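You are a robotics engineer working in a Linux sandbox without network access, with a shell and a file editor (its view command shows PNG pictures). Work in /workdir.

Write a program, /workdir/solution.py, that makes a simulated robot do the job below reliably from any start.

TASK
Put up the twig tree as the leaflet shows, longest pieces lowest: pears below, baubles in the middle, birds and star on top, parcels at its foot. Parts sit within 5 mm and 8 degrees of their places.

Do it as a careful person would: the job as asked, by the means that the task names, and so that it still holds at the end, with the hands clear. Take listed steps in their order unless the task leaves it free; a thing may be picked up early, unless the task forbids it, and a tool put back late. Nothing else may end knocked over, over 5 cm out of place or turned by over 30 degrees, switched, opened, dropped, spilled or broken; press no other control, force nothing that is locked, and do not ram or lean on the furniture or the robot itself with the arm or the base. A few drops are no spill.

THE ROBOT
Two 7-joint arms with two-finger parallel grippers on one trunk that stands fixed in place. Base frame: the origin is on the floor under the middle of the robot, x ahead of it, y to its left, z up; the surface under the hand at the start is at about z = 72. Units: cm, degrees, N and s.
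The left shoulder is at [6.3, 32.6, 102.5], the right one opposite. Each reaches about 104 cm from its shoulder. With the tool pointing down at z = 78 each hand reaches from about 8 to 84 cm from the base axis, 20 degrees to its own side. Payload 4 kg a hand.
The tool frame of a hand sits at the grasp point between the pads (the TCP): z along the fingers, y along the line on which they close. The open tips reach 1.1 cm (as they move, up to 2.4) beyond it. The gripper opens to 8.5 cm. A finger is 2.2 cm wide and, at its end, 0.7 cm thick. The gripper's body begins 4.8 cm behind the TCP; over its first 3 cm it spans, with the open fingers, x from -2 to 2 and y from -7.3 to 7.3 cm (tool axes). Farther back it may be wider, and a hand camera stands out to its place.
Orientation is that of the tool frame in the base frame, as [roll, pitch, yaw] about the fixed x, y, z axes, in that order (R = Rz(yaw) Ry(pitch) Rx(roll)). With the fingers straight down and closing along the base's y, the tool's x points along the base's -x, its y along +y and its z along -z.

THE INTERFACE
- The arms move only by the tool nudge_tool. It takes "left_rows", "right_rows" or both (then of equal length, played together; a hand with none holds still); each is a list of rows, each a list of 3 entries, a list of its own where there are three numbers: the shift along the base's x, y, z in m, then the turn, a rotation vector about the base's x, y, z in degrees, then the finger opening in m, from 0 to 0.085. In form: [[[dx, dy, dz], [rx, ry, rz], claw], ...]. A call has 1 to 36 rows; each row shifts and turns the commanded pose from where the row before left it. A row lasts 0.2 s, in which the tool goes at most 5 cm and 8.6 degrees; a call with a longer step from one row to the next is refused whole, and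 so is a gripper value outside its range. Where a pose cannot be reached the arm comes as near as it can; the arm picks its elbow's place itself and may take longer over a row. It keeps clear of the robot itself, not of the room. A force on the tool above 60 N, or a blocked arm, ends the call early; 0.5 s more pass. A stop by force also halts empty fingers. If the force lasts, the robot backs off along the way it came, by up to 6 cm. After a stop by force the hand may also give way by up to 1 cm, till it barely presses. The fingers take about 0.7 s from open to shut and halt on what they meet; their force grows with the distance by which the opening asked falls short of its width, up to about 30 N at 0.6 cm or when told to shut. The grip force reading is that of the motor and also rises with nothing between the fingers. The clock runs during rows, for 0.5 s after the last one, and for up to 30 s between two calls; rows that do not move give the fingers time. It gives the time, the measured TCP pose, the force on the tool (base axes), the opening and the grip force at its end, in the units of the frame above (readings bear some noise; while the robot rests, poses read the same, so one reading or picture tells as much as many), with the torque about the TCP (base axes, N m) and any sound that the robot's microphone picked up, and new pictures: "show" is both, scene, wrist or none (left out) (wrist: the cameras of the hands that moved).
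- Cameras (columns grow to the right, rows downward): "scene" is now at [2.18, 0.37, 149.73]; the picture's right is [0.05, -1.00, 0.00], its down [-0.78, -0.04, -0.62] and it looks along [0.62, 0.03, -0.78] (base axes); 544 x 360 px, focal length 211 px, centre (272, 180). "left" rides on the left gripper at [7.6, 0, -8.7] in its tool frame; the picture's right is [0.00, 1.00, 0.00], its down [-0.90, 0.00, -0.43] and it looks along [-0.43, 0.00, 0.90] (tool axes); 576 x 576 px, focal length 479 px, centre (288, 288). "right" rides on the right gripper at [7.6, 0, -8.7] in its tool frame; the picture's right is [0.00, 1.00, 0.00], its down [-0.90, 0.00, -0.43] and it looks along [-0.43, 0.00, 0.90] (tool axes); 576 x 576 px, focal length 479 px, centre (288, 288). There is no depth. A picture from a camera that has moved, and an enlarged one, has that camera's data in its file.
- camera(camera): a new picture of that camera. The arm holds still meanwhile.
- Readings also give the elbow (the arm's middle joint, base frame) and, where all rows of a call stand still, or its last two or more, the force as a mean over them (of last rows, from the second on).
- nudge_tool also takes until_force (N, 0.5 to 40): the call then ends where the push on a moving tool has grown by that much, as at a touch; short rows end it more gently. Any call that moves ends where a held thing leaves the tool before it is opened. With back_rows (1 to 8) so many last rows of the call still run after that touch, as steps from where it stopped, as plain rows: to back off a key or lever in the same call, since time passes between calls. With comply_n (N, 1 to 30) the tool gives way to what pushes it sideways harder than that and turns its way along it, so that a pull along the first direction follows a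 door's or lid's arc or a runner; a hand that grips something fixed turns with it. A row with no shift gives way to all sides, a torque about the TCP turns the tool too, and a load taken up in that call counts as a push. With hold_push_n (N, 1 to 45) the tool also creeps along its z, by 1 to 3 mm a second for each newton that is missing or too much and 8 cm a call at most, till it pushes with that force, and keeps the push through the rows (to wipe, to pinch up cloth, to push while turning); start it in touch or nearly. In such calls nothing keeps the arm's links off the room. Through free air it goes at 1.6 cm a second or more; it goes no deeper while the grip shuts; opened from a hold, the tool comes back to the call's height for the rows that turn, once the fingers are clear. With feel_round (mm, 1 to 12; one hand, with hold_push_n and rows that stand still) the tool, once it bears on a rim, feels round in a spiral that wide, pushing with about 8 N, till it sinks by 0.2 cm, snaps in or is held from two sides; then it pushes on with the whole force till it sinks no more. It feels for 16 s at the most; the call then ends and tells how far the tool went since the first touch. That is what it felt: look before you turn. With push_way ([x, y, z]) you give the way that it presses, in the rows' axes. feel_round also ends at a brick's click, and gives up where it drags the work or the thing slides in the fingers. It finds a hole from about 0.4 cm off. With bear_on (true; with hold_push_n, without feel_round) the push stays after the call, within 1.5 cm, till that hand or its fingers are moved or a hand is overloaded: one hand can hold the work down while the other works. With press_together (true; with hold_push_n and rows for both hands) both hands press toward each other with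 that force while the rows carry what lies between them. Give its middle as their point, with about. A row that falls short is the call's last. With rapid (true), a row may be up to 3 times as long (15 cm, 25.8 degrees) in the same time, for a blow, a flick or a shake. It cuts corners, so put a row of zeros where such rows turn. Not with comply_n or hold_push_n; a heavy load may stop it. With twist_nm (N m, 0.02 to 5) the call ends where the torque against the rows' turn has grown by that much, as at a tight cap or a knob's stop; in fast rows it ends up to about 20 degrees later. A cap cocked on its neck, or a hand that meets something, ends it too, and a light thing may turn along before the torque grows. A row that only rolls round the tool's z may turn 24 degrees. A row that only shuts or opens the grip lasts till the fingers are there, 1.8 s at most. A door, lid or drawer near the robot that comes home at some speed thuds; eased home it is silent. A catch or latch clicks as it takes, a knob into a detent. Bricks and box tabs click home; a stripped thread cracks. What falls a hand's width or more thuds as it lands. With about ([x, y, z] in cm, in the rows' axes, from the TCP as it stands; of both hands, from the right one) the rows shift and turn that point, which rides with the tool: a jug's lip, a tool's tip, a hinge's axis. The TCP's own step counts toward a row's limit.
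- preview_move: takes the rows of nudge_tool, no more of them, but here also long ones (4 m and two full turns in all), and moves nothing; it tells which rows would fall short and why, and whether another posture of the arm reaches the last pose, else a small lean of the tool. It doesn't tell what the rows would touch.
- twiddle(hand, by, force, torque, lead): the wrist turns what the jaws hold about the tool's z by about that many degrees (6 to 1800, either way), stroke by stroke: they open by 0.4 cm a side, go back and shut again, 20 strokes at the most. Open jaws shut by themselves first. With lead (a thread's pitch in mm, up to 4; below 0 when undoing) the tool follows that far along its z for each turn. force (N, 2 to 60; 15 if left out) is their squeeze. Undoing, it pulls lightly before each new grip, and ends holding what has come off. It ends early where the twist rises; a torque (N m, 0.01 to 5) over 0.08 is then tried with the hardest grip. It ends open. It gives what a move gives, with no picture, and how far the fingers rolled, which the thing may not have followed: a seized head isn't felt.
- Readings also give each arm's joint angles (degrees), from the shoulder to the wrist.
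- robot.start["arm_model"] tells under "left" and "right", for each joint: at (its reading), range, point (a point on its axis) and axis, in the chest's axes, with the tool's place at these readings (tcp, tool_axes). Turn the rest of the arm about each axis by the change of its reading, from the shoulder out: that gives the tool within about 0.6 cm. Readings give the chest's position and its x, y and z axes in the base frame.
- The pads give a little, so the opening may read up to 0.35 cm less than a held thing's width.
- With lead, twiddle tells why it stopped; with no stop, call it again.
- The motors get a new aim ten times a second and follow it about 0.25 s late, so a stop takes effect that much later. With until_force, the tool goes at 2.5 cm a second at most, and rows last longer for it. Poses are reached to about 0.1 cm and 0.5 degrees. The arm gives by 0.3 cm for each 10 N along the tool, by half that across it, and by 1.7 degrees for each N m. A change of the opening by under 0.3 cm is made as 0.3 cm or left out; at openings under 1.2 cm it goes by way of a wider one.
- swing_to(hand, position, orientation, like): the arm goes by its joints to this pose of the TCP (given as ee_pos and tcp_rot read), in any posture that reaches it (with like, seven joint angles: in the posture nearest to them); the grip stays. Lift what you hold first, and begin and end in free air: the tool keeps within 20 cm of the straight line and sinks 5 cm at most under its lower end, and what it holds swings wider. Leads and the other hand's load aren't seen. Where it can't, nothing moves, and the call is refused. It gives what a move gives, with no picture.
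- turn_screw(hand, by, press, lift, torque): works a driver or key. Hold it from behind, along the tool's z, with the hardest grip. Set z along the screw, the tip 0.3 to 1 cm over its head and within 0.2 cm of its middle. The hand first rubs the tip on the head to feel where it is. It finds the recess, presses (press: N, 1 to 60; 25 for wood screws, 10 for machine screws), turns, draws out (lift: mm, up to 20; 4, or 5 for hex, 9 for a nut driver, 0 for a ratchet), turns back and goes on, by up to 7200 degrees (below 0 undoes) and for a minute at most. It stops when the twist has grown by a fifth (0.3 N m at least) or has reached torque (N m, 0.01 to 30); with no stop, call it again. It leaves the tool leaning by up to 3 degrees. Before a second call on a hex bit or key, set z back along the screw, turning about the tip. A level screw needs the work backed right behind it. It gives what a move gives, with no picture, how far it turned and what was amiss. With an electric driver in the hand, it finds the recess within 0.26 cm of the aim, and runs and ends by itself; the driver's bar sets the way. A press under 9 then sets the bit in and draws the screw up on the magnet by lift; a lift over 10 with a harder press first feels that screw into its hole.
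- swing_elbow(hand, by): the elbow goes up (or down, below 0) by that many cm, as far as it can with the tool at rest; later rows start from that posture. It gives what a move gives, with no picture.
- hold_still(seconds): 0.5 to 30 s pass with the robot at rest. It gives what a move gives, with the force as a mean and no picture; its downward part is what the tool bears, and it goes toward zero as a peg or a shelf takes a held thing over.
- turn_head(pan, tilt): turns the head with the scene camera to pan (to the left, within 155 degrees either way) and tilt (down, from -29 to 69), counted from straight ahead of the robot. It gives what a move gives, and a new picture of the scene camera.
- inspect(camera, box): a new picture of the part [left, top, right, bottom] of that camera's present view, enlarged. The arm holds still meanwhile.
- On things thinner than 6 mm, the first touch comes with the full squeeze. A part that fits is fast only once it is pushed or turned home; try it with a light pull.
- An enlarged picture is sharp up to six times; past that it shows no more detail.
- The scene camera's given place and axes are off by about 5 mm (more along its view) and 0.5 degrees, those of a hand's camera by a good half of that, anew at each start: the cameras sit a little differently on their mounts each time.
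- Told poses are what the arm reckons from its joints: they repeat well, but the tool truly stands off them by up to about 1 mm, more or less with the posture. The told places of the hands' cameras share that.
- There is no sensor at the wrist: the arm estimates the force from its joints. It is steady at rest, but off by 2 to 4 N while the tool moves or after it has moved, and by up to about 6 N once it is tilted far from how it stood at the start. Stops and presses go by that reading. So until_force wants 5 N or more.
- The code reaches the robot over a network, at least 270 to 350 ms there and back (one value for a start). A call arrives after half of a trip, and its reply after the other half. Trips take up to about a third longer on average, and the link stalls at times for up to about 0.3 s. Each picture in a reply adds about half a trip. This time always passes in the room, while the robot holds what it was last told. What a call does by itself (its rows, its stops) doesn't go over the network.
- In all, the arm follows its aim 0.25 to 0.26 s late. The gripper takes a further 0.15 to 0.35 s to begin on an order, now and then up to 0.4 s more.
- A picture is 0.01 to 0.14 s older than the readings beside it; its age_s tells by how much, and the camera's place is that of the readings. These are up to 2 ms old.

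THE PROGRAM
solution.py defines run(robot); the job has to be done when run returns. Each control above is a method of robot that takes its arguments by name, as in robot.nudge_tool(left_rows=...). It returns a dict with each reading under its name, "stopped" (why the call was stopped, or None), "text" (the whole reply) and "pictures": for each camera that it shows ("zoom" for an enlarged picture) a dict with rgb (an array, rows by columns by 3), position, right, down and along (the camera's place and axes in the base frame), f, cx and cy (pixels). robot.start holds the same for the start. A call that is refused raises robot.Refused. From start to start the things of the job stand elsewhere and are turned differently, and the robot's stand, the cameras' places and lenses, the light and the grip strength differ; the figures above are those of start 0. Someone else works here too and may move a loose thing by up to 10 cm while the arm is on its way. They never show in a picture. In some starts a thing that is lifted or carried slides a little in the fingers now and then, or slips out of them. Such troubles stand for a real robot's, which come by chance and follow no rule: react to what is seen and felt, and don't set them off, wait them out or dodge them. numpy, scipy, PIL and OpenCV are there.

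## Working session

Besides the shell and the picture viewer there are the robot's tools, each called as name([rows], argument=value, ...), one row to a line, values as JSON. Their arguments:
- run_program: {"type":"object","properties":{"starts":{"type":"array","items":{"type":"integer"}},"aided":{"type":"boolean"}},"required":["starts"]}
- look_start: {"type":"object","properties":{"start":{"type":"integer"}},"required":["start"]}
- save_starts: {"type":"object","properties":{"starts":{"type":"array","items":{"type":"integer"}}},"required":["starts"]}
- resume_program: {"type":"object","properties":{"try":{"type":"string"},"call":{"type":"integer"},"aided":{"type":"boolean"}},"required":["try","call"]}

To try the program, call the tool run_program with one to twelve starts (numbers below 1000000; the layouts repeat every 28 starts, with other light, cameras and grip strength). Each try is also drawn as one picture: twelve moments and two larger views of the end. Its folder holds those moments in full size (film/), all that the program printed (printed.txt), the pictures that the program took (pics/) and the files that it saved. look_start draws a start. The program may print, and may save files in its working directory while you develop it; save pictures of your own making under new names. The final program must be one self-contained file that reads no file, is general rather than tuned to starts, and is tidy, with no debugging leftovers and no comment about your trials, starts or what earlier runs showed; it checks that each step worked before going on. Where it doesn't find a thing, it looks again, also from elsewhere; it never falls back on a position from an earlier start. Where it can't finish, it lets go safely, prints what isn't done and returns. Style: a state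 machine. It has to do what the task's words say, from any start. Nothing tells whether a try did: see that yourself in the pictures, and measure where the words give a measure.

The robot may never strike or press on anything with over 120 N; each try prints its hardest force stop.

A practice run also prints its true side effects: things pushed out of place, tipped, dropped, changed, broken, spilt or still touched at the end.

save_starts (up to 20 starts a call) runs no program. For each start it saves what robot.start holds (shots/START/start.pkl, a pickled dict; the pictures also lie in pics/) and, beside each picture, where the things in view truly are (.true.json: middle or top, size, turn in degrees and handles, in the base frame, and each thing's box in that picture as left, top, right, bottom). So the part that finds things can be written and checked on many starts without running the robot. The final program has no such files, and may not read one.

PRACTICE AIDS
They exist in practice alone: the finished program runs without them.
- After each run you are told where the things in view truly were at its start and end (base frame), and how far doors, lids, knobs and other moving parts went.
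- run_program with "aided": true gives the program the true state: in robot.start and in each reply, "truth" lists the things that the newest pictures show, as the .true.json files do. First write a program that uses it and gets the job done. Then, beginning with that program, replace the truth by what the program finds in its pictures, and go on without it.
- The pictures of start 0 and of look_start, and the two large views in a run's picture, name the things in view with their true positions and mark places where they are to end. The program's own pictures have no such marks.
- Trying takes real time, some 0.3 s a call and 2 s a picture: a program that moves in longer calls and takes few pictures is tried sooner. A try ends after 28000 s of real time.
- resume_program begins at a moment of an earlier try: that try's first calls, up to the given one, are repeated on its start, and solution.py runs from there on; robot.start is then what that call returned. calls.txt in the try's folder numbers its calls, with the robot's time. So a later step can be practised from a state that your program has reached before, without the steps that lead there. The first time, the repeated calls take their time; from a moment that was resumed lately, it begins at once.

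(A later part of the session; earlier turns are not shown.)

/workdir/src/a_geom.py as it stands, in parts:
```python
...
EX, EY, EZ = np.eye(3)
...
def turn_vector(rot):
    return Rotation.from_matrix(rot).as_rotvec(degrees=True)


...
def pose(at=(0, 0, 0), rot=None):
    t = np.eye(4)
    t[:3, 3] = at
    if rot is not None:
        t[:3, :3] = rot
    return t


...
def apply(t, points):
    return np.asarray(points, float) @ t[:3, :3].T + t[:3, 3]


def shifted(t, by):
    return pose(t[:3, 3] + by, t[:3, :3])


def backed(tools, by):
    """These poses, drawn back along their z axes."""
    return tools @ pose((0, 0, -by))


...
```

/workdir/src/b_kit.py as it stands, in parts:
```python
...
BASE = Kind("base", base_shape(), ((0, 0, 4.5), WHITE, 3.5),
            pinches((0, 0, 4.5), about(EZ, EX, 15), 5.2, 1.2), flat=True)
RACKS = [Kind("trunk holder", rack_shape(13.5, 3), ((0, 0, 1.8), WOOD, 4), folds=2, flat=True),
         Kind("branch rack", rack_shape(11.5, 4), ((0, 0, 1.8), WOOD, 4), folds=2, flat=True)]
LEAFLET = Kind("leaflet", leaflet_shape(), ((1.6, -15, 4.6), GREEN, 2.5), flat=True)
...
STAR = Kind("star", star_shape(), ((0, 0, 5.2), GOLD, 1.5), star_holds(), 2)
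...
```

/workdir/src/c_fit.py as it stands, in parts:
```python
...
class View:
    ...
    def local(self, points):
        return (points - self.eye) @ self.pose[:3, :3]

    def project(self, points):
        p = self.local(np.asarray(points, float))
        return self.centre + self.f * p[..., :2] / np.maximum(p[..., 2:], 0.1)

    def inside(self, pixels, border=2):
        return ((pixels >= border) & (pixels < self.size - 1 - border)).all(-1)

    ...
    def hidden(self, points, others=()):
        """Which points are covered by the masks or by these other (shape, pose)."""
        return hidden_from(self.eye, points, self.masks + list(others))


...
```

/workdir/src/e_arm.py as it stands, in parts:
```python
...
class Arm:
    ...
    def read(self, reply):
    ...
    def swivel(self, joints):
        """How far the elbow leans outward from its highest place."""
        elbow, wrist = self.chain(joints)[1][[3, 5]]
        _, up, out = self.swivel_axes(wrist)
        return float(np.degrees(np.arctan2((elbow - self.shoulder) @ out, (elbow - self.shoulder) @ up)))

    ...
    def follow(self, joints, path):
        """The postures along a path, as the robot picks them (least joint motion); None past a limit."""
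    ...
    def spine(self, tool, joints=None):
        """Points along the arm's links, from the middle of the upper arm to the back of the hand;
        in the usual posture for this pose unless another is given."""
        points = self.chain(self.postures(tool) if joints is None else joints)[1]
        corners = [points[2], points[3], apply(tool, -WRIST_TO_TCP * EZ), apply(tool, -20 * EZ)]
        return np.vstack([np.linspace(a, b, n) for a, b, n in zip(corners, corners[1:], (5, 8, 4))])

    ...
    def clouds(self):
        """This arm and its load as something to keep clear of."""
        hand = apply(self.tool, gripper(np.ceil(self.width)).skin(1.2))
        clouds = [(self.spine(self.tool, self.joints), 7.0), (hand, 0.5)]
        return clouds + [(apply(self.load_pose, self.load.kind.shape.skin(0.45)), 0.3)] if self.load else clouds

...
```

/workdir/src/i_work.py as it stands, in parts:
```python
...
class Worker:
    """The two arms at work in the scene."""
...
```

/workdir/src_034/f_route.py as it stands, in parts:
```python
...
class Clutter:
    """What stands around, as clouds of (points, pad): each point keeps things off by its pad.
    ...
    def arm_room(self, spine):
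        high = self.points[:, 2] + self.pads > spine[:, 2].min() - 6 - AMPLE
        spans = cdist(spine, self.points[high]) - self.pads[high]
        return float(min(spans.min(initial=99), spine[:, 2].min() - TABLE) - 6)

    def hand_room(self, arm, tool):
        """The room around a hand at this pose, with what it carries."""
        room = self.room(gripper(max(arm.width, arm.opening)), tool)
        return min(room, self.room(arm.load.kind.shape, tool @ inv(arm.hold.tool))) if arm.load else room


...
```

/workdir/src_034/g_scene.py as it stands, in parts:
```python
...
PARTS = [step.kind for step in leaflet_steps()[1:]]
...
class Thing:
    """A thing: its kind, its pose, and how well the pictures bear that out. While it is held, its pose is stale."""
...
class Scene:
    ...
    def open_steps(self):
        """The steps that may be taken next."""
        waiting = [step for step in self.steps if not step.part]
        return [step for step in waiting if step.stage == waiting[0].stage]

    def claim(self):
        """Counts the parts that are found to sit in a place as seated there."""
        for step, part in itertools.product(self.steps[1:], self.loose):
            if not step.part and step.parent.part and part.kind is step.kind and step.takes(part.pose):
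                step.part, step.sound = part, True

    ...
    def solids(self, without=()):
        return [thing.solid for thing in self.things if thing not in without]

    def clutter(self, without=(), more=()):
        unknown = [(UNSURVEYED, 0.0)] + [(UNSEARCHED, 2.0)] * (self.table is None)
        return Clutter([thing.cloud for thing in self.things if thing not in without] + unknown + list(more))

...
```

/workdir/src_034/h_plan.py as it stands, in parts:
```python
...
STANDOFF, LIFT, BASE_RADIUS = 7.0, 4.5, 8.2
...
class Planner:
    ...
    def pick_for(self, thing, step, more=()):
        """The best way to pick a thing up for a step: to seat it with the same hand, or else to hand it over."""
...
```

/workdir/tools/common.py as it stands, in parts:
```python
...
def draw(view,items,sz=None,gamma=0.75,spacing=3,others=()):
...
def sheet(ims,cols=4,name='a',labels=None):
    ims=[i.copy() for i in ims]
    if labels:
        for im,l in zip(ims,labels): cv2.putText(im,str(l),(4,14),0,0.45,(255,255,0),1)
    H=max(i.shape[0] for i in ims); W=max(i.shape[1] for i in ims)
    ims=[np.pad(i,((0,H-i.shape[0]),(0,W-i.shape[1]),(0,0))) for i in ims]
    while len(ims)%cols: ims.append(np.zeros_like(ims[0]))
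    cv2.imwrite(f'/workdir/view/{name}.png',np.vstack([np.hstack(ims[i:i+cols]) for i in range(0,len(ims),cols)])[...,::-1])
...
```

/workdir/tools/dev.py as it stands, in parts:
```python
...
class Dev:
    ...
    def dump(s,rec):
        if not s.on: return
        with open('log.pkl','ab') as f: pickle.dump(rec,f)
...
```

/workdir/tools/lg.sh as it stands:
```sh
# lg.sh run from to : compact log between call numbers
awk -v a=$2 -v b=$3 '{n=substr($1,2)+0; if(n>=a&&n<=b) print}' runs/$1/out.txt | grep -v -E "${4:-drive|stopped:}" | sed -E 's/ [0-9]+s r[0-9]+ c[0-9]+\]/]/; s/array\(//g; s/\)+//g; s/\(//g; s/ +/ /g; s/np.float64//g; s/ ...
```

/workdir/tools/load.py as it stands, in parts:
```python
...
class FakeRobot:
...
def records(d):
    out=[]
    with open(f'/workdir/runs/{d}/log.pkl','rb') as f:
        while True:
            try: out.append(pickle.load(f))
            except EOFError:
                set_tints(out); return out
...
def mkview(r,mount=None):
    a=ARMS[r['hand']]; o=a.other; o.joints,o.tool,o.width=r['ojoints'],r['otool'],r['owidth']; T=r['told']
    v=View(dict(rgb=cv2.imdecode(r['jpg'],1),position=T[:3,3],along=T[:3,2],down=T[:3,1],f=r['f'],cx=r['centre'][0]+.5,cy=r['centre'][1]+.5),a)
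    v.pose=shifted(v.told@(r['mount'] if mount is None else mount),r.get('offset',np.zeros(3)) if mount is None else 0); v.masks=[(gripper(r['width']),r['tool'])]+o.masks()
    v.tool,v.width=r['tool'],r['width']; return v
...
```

View /workdir/view/a.png

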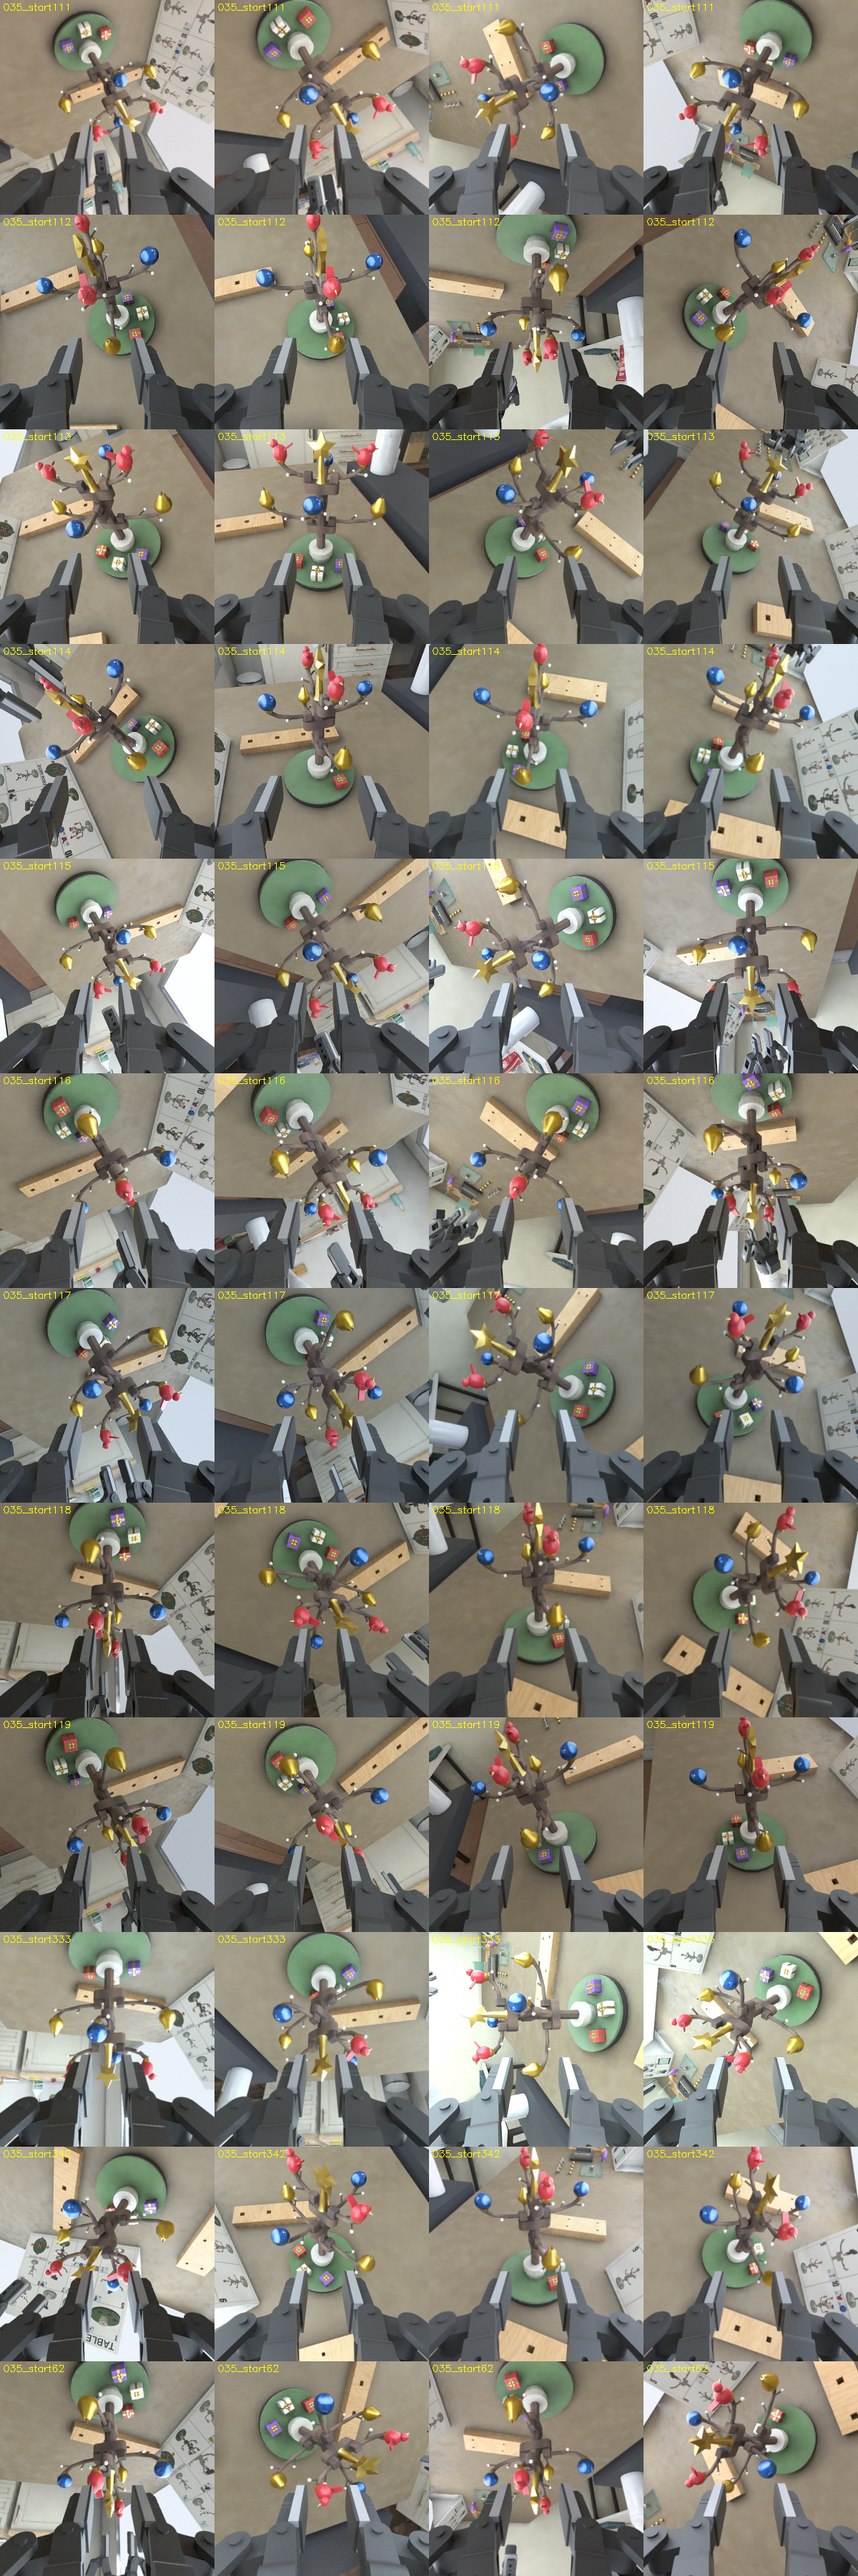

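```bash
cd /workdir; bash tools/lg.sh 035_start342 385 425 XXX | cut -c1-210; echo ------; bash tools/lg.sh 035_start116 95 185 "drive|loc " | cut -c1-250;  echo ------; bash tools/lg.sh 035_start116 415 500 "loc " | cut -c1-200
```

```text
[385] loc 0.1s | short branch v150:0.63/56 v151:0.63/88 v149:0.77/90 [-.02 -.01 -.01 -0.4 0.2 -0.0] | short trunk piece v150:0.89/153 v151:0.74/175 v149:0.75/111 [.05 .03 -.05 0.1 -0.4 0.1] cam[.03 -.02 .02 0.0
[385] hover [-0. -0.01 0.02 -0.29 -0. 0.03]
[386] push None [0. 0. 0.02 -0.26 0.17 -0.02] [-0.4 -0.3 1.8]
[388] loc 0.6s | short branch v152:0.64/52 v153:0.70/33 [.04 .00 -.01 -0.0 -0.7 -0.1] | short trunk piece v152:0.86/131 v153:0.78/135 [-.04 .00 -.02 0.2 -0.1 0.4] cam[.03 -.02 .04 -0.0 0.0 0.0]
[392] == VERIFY short branch
[392] loc 0.1s | short branch v154:0.81/133 v155:0.78/132 [.06 -.03 .02 -0.3 1.6 0.3] | short trunk piece v154:0.89/160 v155:0.71/139 [.04 -.01 .01 -0.0 -0.3 0.2] cam[.03 .00 .00 -0.0 0.1 0.0]
[392] SITS short branch [0.1 -0.03 -0. -0.22 0.94 -0.39]
[392] == CHOOSE short branch
[392] options [6.0]
[392] == PICK_UP star
[392] pick star [73.04 -11.41 72.97] 6.0 left 1.2 2.5999999999999996 [-0.09 -0.75 -0.65]
[393] drive right 2 0.02392520515297969, 0.16042811270395754 [7.6 59.1 -75.9 36.9 46.4 102. 70.1] 69
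[395] drive right 27 0.12214692692812482, 0.14142131282008025 [-86. 19.3 -66.5 97.2 15.7 67.9 -73.2] 23
[397] stopped: left stopped in row 19 left hand: the arm was blocked hand on something outside; the commanded pose is now the measured one [-1.6 -0.9 1.9]
[397] !! TROUBLE a move was stopped: stopped in row 19 left hand: the arm was blocked hand on something outside; the commanded pose is now the measured one 
[397] == RECOVER star
[398] == CHOOSE star
[398] options [7.5]
[398] == PICK_UP star
[398] pick star [73.04 -11.41 72.97] 7.5 left 1.2 2.5999999999999996 [-0.09 -0.75 -0.65]
[399] drive left 3 0.11905307530637431, 0.29539008155918306 [2.1 87.2 -50.8 21.4 1.6 74.3 -87.5] 53
[400] loc 0.2s | star v156:0.25/56 [.08 -1.90 .40 -3.2 -2.7 1.4]
[400] !! TROUBLE the star is not where it was 
[400] == RECOVER star
[401] == LOOK_AGAIN star
[402] drive left 8 0.08255302956788184, 0.4427025806053129 [16.1 45.2 -36.7 46.7 29.7 72.7 -92.3] 30
[404] drive left 3 0.07739918269375066, 0.25301461203408665 [6.1 55.5 -60.6 60.5 55.8 66.3 -107.3] 50
[406] drive left 4 0.19683876948994958, 0.2332846855196037 [3.4 64.5 -70.3 42.8 52.5 75.9 -62.6] 64
[408] drive right 14 0.1768741898896916, 0.30011046179317535 [-6.1 67.2 -69.9 46.7 54.5 80.6 -85.1] 65
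[410] drive right 2 0.16856844281466035, 0.3462011017717839 [-15.2 59.1 -68.2 78.2 63.7 58.4 -106. ] 56
[411] loc 0.1s | trunk holder v158:0.93/153 v159:0.91/196 v157:0.92/116 v160:0.90/197 [.07 .12 -.05 -0.0 0.4 -0.3]
[411] loc 0.7s | star v160:0.36/107 v159:0.41/102 v157:0.54/94 v158:0.39/94 [.13 -2.03 .54 24.7 -2.8 3.9]
[411] found ['star', 0.63, [71.08, -10.72, 72.93]] of 1
[411] == CHOOSE star
[411] options [7.3]
[411] == PICK_UP star
[411] pick star [71.08 -10.72 72.9 ] 7.3 left 1.2 2.5999999999999996 [0.02 -0.32 -0.95]
[412] drive right 14 0.12194414190282273, 0.2828426378410075 [-90.8 38.6 -94.9 97.1 39.4 79.5 -97.7] 53
[413] drive left 12 0.11361853526981143, 0.5228447571229146 [13.6 81.6 -77.7 28.3 61.7 79. 32.9] 77
[414] loc 0.0s | star v161:0.94/119 [.01 -.07 .03 -1.2 -0.0 0.6]
[416] grip left star 1.2 1.59 [1.5 0.2 0.5]
[417] == CARRY star
[417] == HAND_OVER star
[419] drive left 38 0.11458408345735964, 0.4537865745781781 [6. 55.3 -64.2 85.1 12.7 33.4 -130.7] 51
[420] loc 0.0s | star v162:0.88/76 [.01 -.03 -.02 0.1 -0.6 -1.1]
[421] drive right 6 0.05102531651537291, 0.19272397558688864 [-83.7 47.9 -98.1 106. 9.1 65.4 -116.9] 63
[423] loc 0.0s | star v163:0.87/97 v164:0.88/76 [.02 .18 -.01 0.9 0.2 0.1] cam[-.02 -.04 .02 0.0 -0.0 0.0]
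[425] grip right star 4.18 4.16 [-0.5 -0.4 -1.9]
------
[95] grip left long branch 1.3 1.33 [-0.4 -1.5 1.5]
[96] == CARRY 
[96] == PUT_DOWN 
[103] == CHOOSE 
[103] == MAKE_ROOM 
[103] site [55.46 3.27 72. ] [67.46 5.27 72. ]
[103] == PICK_UP 
[103] pick star [63.26 -5.99 73.05] 2.2 left 1.2 2.5999999999999996 [0.36 -0.15 -0.92]
[108] !! TROUBLE the star is not where it was 
[108] == RECOVER 
[109] == LOOK_AGAIN 
[118] == CHOOSE 
[118] == MAKE_ROOM 
[118] site [55.43 3.22 71.98] [67.43 5.22 71.98]
[118] == PICK_UP 
[118] pick star [63.22 -6.02 73.03] 2.1 right 1.2 2.5999999999999996 [0.26 -0.17 -0.95]
[124] grip right star 1.2 1.57 [0.5 -1.3 -0.3]
[125] == CARRY 
[125] == PUT_DOWN 
[131] !! TROUBLE the star is not where it was 
[131] == RECOVER 
[132] == LOOK_AGAIN 
[143] found ['star', 0.8, [46.73, -41.31, 72.89]] of 1
[143] == CHOOSE 
[143] == MAKE_ROOM 
[143] site [55.43 3.22 71.98] [67.43 5.22 71.98]
[143] == MOVE_BASE 
[143] haul 1.4481405560282932 left
[147] grip left base 5.2 5.14 [-1.8 4.5 4.1]
[148] stopped: left stopped in row 20 left hand: the held thing left the tool; the commanded pose is now the measured one [-5. 3. 2.2]
[151] == CHOOSE 
[151] == MAKE_ROOM 
[151] site [55.24 5.11 72.02] [59.24 3.11 72.02]
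[151] == MOVE_BASE 
[151] haul 0.517089922557682 left
[155] grip left base 5.2 5.21 [-2.2 3.5 0.4]
[159] == CHOOSE 
[159] == MAKE_ROOM 
[159] site [55.23 4.93 71.98] [55.23 4.93 71.98]
[159] == CHOOSE 
[159] options [0.2, 0.0, 0.0]
[159] == PICK_UP white parcel
[159] pick white parcel [44.2 -32. 71.99] 0.0 right 2.4 3.8 [0. 0. -1.]
[163] grip right white parcel 2.4 2.42 [-0.2 0.2 0.6]
[164] == CARRY white parcel
[164] == SEAT white parcel
[171] !! TROUBLE the base is not where it was 
[171] == RECOVER white parcel
[173] == LOOK_AGAIN white parcel
[183] == CHOOSE white parcel
[183] == CARRY white parcel
[183] == SEAT white parcel
------
[415] push None [0.04 -0.01 -0. -0.02 -0.27 0.01] [-1. -0.2 0.8]
[421] == VERIFY short branch
[421] SITS short branch [0.1 -0.02 0.02 0.19 1.47 -0.1 ]
[421] == CHOOSE short branch
[421] options [8.3]
[421] == PICK_UP short branch
[421] pick short branch [82.65 32.04 72.74] 8.3 left 0.6 2.0 [0.3 0.05 -0.95]
[422] drive left 11 0.19395351678612216, 0.3768831652339469 [-10.7 61.7 -31.8 57.6 39.8 52.2 3.1] 29
[425] grip left short branch 0.6 0.63 [-0.2 0.1 0.6]
[426] == CARRY short branch
[426] == HAND_OVER short branch
[427] drive right 17 0.1361028168961547, 0.3605549646014261 [-90.8 26.7 -80.5 97.3 25.9 70.9 -83.9] 35
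[428] drive left 25 0.08623943159832118, 0.2670736900222263 [9.8 84.2 -81.7 41.5 12.8 75.8 114.9] 81
[430] drive right 1 0.08030187377200756, 0.41205622666249647 [-89.7 27.1 -79.6 96.8 26. 71.5 -84.1] 35
[430] !! TROUBLE the right arm finds no way 
[430] == RECOVER short branch
[432] == CHOOSE short branch
[432] == CARRY short branch
[432] == HAND_OVER short branch
[434] drive left 13 0.09068432327054697, 0.49732451369612535 [-28.8 89.8 -80.6 76.7 14.8 85.4 128.9] 82
[436] drive right 2 0.06087125944148189, 0.37402557095812494 [-90.3 27.1 -80.1 97. 26. 71.2 -83.5] 35
[436] !! TROUBLE the right arm finds no way 
[436] == RECOVER short branch
[438] == CHOOSE short branch
[438] == CARRY short branch
[438] == HAND_OVER short branch
[439] drive left 4 0.03897116593263733, 0.2784495242888476 [-40.9 81.3 -82.3 85. 10. 68.2 114.8] 79
[441] drive right 2 0.027252636495172896, 0.3740255986421034 [-90.2 26.6 -80. 97.3 26.1 71. -84.1] 35
[441] !! TROUBLE the right arm finds no way 
[441] == RECOVER short branch
[443] == CHOOSE short branch
[443] == CARRY short branch
[443] == HAND_OVER short branch
[444] drive left 4 0.0461438020177551, 0.09509806767265647 [-29.7 84.2 -72.4 95.9 9. 49.7 103.6] 73
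[446] drive right 2 0.03934946568881924, 0.30011626616408427 [-89.8 27. -80. 97. 26.4 71.5 -84.5] 35
[446] !! TROUBLE the right arm finds no way 
[446] == RECOVER short branch
[448] == CHOOSE short branch
[448] == CARRY short branch
[448] == PUT_DOWN short branch
[450] drive left 13 0.06638858189577589, 0.38208494583054753 [-13. 45.4 -32.3 98.4 -3.9 54.2 24.3] 23
[452] drive left 14 0.09269442378546074, 0.389898952152571 [-13.8 49.8 -48.4 107.7 59.8 64.2 -129.6] 36
[456] == CHOOSE short branch
[456] options [7.3]
[456] == PICK_UP short branch
[456] pick short branch [47.25 31.98 72.77] 7.3 left 0.6 2.0 [-0.14 0.07 -0.99]
[457] drive left 23 0.1530929244872778, 0.18768841204019326 [-33.6 72.7 -85.5 98.9 68. 90.3 51.8] 76
[460] grip left short branch 0.6 0.63 [-1.2 1.8 2.8]
[461] == CARRY short branch
[461] == HAND_OVER short branch
[462] drive left 24 0.13752230813902377, 0.4443065929695876 [8.8 74.7 -68.5 61.7 14.5 45.7 -55.7] 65
[464] drive right 2 0.1203885076393735, 0.3162277221128899 [-89.9 26.7 -79.6 97. 25.7 71.1 -83.4] 35
[464] !! TROUBLE the right arm finds no way 
[464] == RECOVER short branch
[466] == CHOOSE short branch
[466] == CARRY short branch
[466] == HAND_OVER short branch
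[467] drive left 17 0.13417967283581358, 0.48657557441810734 [-66.4 54.3 -80.1 105. 2.5 43.4 -63.2] 59
[469] drive right 2 0.04557505655977309, 0.29988350166562894 [-89.9 26.9 -79.7 97. 26. 71.4 -84.1] 35
[469] !! TROUBLE the right arm finds no way 
[469] == RECOVER short branch
[471] == CHOOSE short branch
[471] == CARRY short branch
[471] == HAND_OVER short branch
[472] drive left 5 0.17598491303783828, 0.2204161948861407 [-52.7 62.8 -68. 121.7 7.4 22.6 -61.9] 57
[474] drive right 2 0.09477877670952183, 0.3317413228521207 [-90. 26.8 -79.8 97. 25.8 71.3 -83.6] 35
[474] !! TROUBLE the right arm finds no way 
[474] == RECOVER short branch
[476] == CHOOSE short branch
[476] == CARRY short branch
[476] == HAND_OVER short branch
[477] drive left 4 0.1448163749760897, 0.4242476991219545 [-46.4 77.2 -83.5 101.6 13.2 32.8 -45.6] 77
[479] drive right 2 0.07638527940403118, 0.374305458946269 [-90.2 26.8 -79.6 97. 25.7 71. -83.8] 35
[479] !! TROUBLE the right arm finds no way 
[479] == RECOVER short branch
[481] == CHOOSE short branch
[481] == CARRY short branch
[481] == PUT_DOWN short branch
[483] drive left 29 0.1967118034999897, 0.4887081405978629 [-35.7 72. -85. 116.4 77.3 85.9 99.7] 74
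[487] == CHOOSE short branch
[487] options [6.9]
[487] == PICK_UP short branch
[487] pick short branch [44.98 31.92 72.73] 6.9 right 0.6 2.0 [-0.01 0.18 -0.98]
[488] drive left 34 0.1308394693576836, 0.22360682863037826 [-86.3 20.4 -68.1 97.1 17.2 68.2 -74.8] 25
[490] drive right 35 0.19130056629470146, 0.4896215357984571 [43. 81.4 -84.4 33.1 77.1 84.6 107. ] 84
[493] grip right short branch 0.6 0.63 [-0.3 -1.8 0.1]
[494] == CARRY short branch
[494] == HAND_OVER short branch
[496] drive right 37 0.23057270212739095, 0.17934734812064412 [-35.3 66.2 -81.8 100.2 31.6 35.3 -119.2] 69
[499] drive left 17 0.09750107615386548, 0.23878096309208197 [-56.8 57.1 -106.2 95.1 43.5 84.4 -3.9] 79
```

```bash
cd /workdir; sed -n 395,401p runs/035_start342/calls.txt | cut -c1-400; cat exp/noway.py | head -50; ls runs/035_start342 runs/035_start342/film
```

```text
395 809.6 s nudge_tool
396 811.6 s swing_elbow
397 817.5 s nudge_tool
398 820.1 s nudge_tool
399 823.5 s nudge_tool
400 823.8 s inspect
401 826.8 s nudge_tool
__name__='x'; exec(open('/workdir/tools/fake.py').read())
_t=Worker.travel
def travel(s,arm,goal,then=(),make_way=True):
    try: return _t(s,arm,goal,then,make_way)
    except Trouble:
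        cl=s.scene.clutter(more=arm.other.clouds()); r=Router(arm,goal,cl); onward=[t for a,b in zip([goal,*then],then) for t in glide(a,b)] or [goal]
        print(arm.name,goal[:3,3].round(0),goal[:3,2].round(2),'ends',[round(e[1],2) for e in r.ends],'q',arm.postures(goal).round(0),'now',arm.joints.round(0))
        for sw in (35,55,80):
            q=exact(arm,arm.postures(goal,sw),goal); print('  sw',sw,'onward',bool(r.leg(q,goal,onward)),'armroom',round(cl.arm_room(arm.spine(q)),1),round(r.arm_need,1),joint_room(q).round())
        pickle.dump((arm.name,arm.joints,arm.tool,goal,then,cl.points,cl.pads),open("/tmp/nw.pkl","wb")); q=exact(arm,arm.postures(goal),goal); print([(round(arm.swivel(p)),cl.arm_room(arm.spine(p)),arm.spine(p)[:,2].min()) for p in arm.follow(q,onward)])
        st=collections.Counter()
        for between in r.detours():
            corners=[r.start]+[c for c in between if min(max(gap(c,e)) for e,_ in r.ends)>0.01]+[goal]
            ok=[bool(r.line(a,b)) for a,b in zip(corners,corners[1:])]
            if not all(ok): st['line',len(ok),ok.index(False)]+=1; continue
            q=arm.joints
            for k,(a,b) in enumerate(zip(corners,corners[1:])):
                f=r.legs(q,a,r.line(a,b))
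                if not f: st['leg',len(ok),k]+=1; break
                q=f[1]
            else: st['onward',tuple(q.round(-1).astype(int).tolist())[6]]+=1
        print(dict(st)); sys.exit()
Worker.travel=travel
import contextlib; contextlib.redirect_stdout=lambda o:contextlib.nullcontext()
dry(int(sys.argv[1]))
runs/035_start342:
calls.txt
film
film.png
log.pkl
out.txt
pics
printed.txt
solution.py

runs/035_start342/film:
00_0s.png
01_42s.png
02_85s.png
03_109s.png
04_166s.png
05_277s.png
06_389s.png
07_540s.png
08_750s.png
09_882s.png
10_1032s.png
11_1179s.png
```

```bash
cd /workdir; cat > exp/state.py <<'EOF'
exec(open('/workdir/tools/load.py').read())
def show(T): return np.r_[T[:3,3],turn_vector(T[:3,:3])]
np.set_printoptions(precision=2)
K={k.name:k for k in set(PARTS+RACKS+[BASE,LEAFLET])}
def state(d,call,held=False):
    Rs=records(d); rec=[r[2] for r in Rs if r[0]=='locate' and r[1]<=call][-1]; v=[r[2] for r in Rs if r[0]=='view' and r[2]['call']<=call][-1]
    n=int(d.split('start')[1]); W=Worker(FakeRobot(n if os.path.exists(f'/workdir/shots/{n}') else 3)); sc=W.scene; sc.table=np.array([[25,-60],[105,60.]])
    things=[Thing(K[n],p,1,p[2,2]>.99) for n,p in rec['others']]; fitted=[Thing(K[b[0]],o[0],1,o[0][2,2]>.99) for b,o in zip(rec['bodies'],rec['out'])]
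    a=[x for x in W.arms if x.name==v['hand']][0]; o=a.other
    a.tool,a.joints,a.width=v['tool'],v['joints'],v['width']; o.tool,o.joints,o.width=v['otool'],v['ojoints'],v['owidth']
    for x in W.arms: x.opening=x.width
    load=fitted.pop(0) if held else None
    sc.things=things+fitted; sc.steps[0].part=[t for t in sc.things if t.kind is BASE][0]; sc.claim()
    return W,a,load
EOF
cat > exp/s1.py <<'EOF'
exec(open('/workdir/exp/state.py').read())
W,a,_=state('035_start342',392); sc=W.scene; L,R=W.arms
print([s.kind.name for s in sc.open_steps()],L.joints,show(L.tool))
star=[t for t in sc.loose if t.kind is STAR][0]; p=W.planner.pick_for(star,sc.open_steps()[0]); print(p.cost,p.arm.name,(star.pose@p.hold.tool)[:3,2],show(star.pose))
R.tool=R.home; R.joints=np.array([-86,19.3,-66.5,97.2,15.7,67.9,-73.2]); L.opening=p.hold.gape
planned=star.pose@p.hold.tool
route=W.route(L,backed(planned,STANDOFF),[planned,shifted(planned,LIFT*EZ)])
q=L.joints; cl=sc.clutter(more=R.clouds())
for post,leg in route:
    print('leg',post,len(leg))
    if post is not None: q=post
    if leg:
        qs=L.follow(q,leg); q=qs[-1]
        for k,(t,j) in enumerate(zip(leg,qs)):
            near=min(sc.things,key=lambda th:Clutter([th.cloud],True).hand_room(L,t))
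            print(k+1,t[:3,3],t[:3,2],j.round(),round(L.swivel(j)),'room %.1f'%cl.hand_room(L,t),near.kind.name,'arm %.1f'%cl.arm_room(L.spine(t,j)))
pickle.dump(route,open('/tmp/route342.pkl','wb'))
EOF
python3 exp/s1.py
```

```text
['star'] [-31.5  73.4 -77.2  58.6   5.7  78.6 -27.7] [ 61.79  14.37 100.99 116.97  11.31 -23.38]
5.9975621002786195 left [-0.09 -0.75 -0.65] [ 73.04 -11.41  72.97 -66.02 -58.97 -81.56]
leg None 5
1 [ 61.84  16.99 102.83] [-0.2  -0.87 -0.44] [-33.  72. -78.  56.   5.  83. -28.] 72 room 3.0 base arm 30.8
2 [ 61.9   19.61 104.67] [-0.2  -0.87 -0.44] [-34.  71. -78.  53.   5.  87. -28.] 73 room 3.0 base arm 31.2
3 [ 61.95  22.22 106.51] [-0.2  -0.87 -0.44] [-35.  71. -79.  49.   4.  92. -28.] 73 room 3.0 base arm 31.4
4 [ 62.    24.84 108.35] [-0.2  -0.87 -0.44] [-35.  70. -79.  44.   4.  98. -28.] 74 room 3.0 base arm 31.7
5 [ 62.06  27.46 110.19] [-0.2  -0.87 -0.44] [-35.  69. -79.  38.   4. 103. -29.] 75 room 3.0 base arm 31.9
leg None 10
1 [ 63.3   25.14 107.53] [-0.19 -0.87 -0.46] [-33.  70. -77.  40.   4.  99. -34.] 72 room 3.0 base arm 31.7
2 [ 64.53  22.82 104.88] [-0.18 -0.85 -0.49] [-31.  71. -74.  42.   4.  95. -39.] 70 room 3.0 base arm 31.4
3 [ 65.77  20.49 102.22] [-0.17 -0.84 -0.51] [-29.  72. -72.  43.   5.  91. -45.] 68 room 3.0 base arm 31.1
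4 [67.01 18.17 99.56] [-0.16 -0.83 -0.53] [-26.  72. -69.  43.   5.  88. -51.] 66 room 3.0 base arm 30.8
5 [68.24 15.85 96.9 ] [-0.15 -0.82 -0.55] [-23.  74. -66.  42.   5.  85. -57.] 64 room 3.0 base arm 29.9
6 [69.48 13.53 94.24] [-0.14 -0.81 -0.57] [-20.  75. -64.  41.   5.  82. -63.] 62 room 3.0 base arm 13.9
7 [70.72 11.21 91.58] [-0.13 -0.8  -0.59] [-16.  76. -61.  39.   5.  80. -69.] 60 room 3.0 base arm 11.2
8 [71.96  8.89 88.92] [-0.12 -0.78 -0.61] [-13.  78. -59.  36.   5.  78. -75.] 58 room 3.0 base arm 8.8
9 [73.19  6.57 86.26] [-0.1  -0.77 -0.63] [ -9.  81. -57.  32.   5.  77. -81.] 57 room 2.7 leaflet arm 6.7
10 [74.43  4.25 83.6 ] [-0.09 -0.75 -0.65] [ -4.  83. -55.  26.   5.  77. -88.] 56 room 1.9 leaflet arm 5.0
leg None 2
1 [74.37  1.38 81.59] [-0.09 -0.75 -0.65] [ -1.  85. -54.  24.   5.  75. -88.] 56 room 1.3 leaflet arm 4.4
2 [74.31 -1.48 79.58] [-0.09 -0.75 -0.65] [  2.  88. -54.  22.   5.  74. -88.] 56 room 0.9 leaflet arm 3.8
leg None 0
```

```bash
cd /workdir; cat > exp/s2.py <<'EOF'
exec(open('/workdir/exp/state.py').read())
d='035_start342'
W,a,_=state(d,392); sc=W.scene
lf=[t for t in sc.things if t.kind is LEAFLET][0]; st=[t for t in sc.things if t.kind is STAR][0]; print(show(lf.pose))
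R=[r[2] for r in records(d) if r[0]=='view']
def shown(r):
    v=mkview(r); P=apply(lf.pose,LEAFLET.shape.solids[0][:4]); return v.inside(v.project(np.vstack([np.linspace(P[k],P[(k+1)%4],10) for k in range(4)]))).mean()*(v.local(P)[:,2].min()>1)
before=sorted([r for r in R if r['call']<397],key=lambda r:-shown(r))[:3]; after=sorted([r for r in R if r['call']>397],key=lambda r:-shown(r))[:3]
sheet([draw(mkview(r),[lf.solid,st.solid],500) for r in before+after],3,labels=[r['call'] for r in before+after])
EOF
python3 exp/s2.py; grep "leaflet" runs/035_start342/out.txt | cut -c1-200 | head -4
```

```text
[80.18 -0.07 72.07  0.38  0.41  0.33]
[90 171s r181 c18] found [('leaflet', np.float64(0.36), array([80.18, -0.07, 72.03]))] of 1
```

View /workdir/view/a.png

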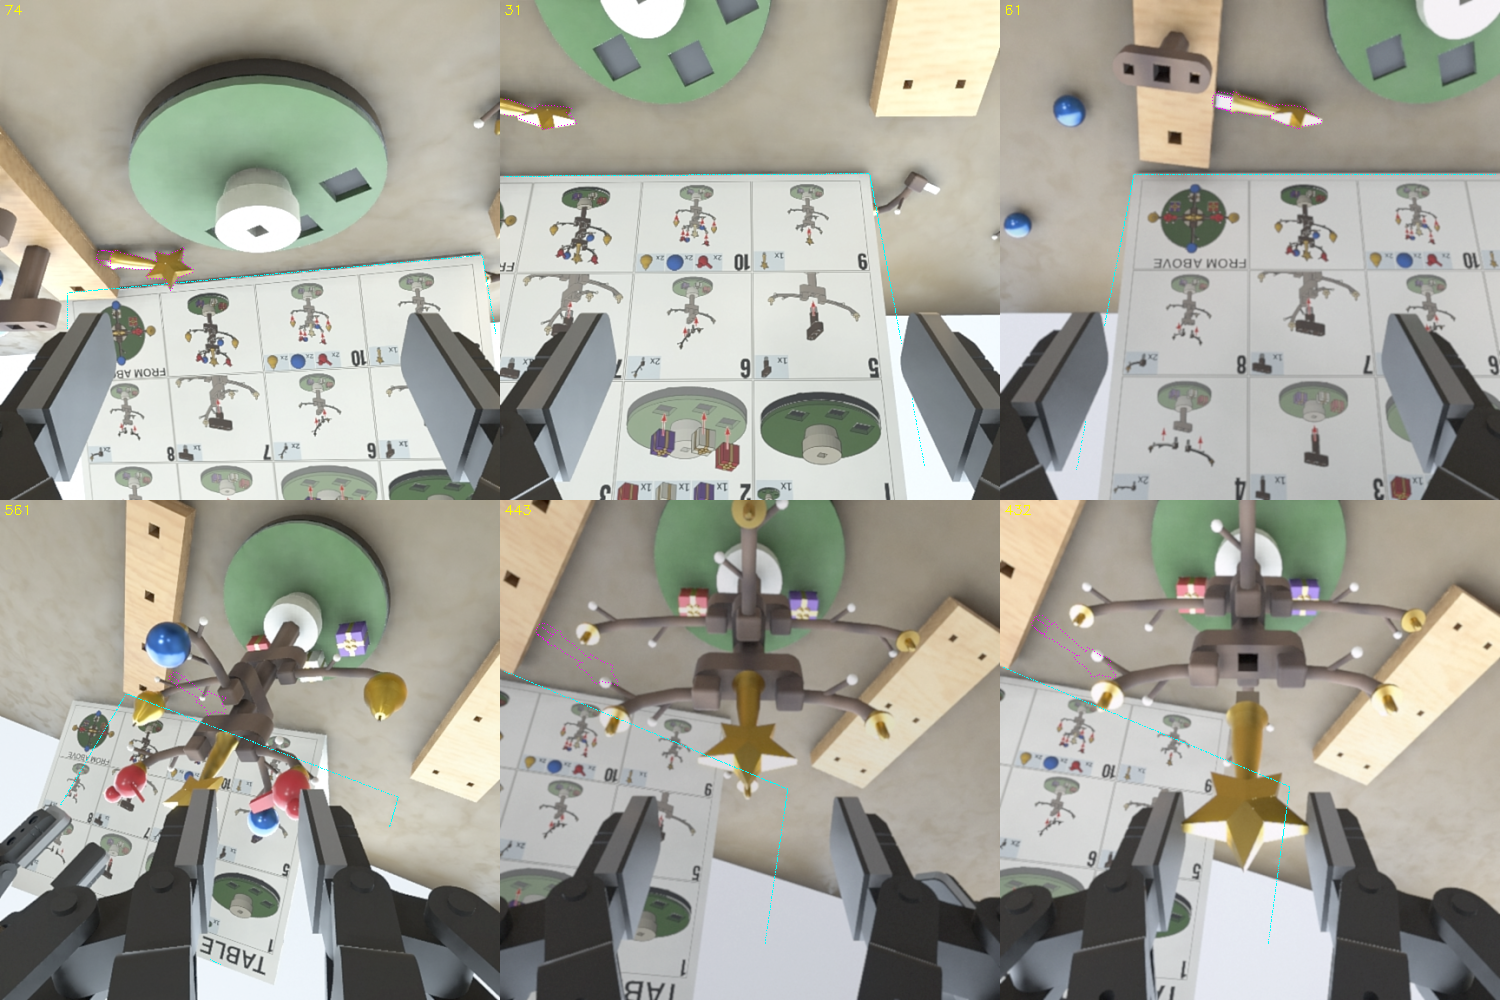

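```bash
cd /workdir; cat > exp/s2.py <<'EOF'
exec(open('/workdir/exp/state.py').read())
d='035_start342'
W,a,_=state(d,392); sc=W.scene
lf=[t for t in sc.things if t.kind is LEAFLET][0]; st=[t for t in sc.things if t.kind is STAR][0]
R=[r[2] for r in records(d) if r[0]=='view']
def shown(r):
    v=mkview(r); P=apply(lf.pose,LEAFLET.shape.solids[0][:2]); X=np.linspace(P[0],P[1],20); return (v.inside(v.project(X))&(v.local(X)[:,2]>1)&~v.hidden(X)).mean()
sel=[max([r for r in R if a<=r['call']<b],key=shown) for a,b in ((90,130),(130,200),(200,280),(280,340),(340,375),(375,397),(397,403),(403,412))]
sheet([draw(mkview(r),[lf.solid,st.solid],380) for r in sel],4,labels=[r['call'] for r in sel])
im=cv2.imread('view/a.png'); F=[cv2.imread(f'runs/{d}/film/{n}.png') for n in ('00_0s','08_750s','09_882s')]
F=np.hstack([cv2.resize(f,(506,int(506*f.shape[0]/f.shape[1]))) for f in F]); F=np.pad(F,((0,0),(0,im.shape[1]-F.shape[1]),(0,0)))
cv2.imwrite('view/a.png',np.vstack([im,F]))
EOF
python3 exp/s2.py
```

```text
(no output)
```

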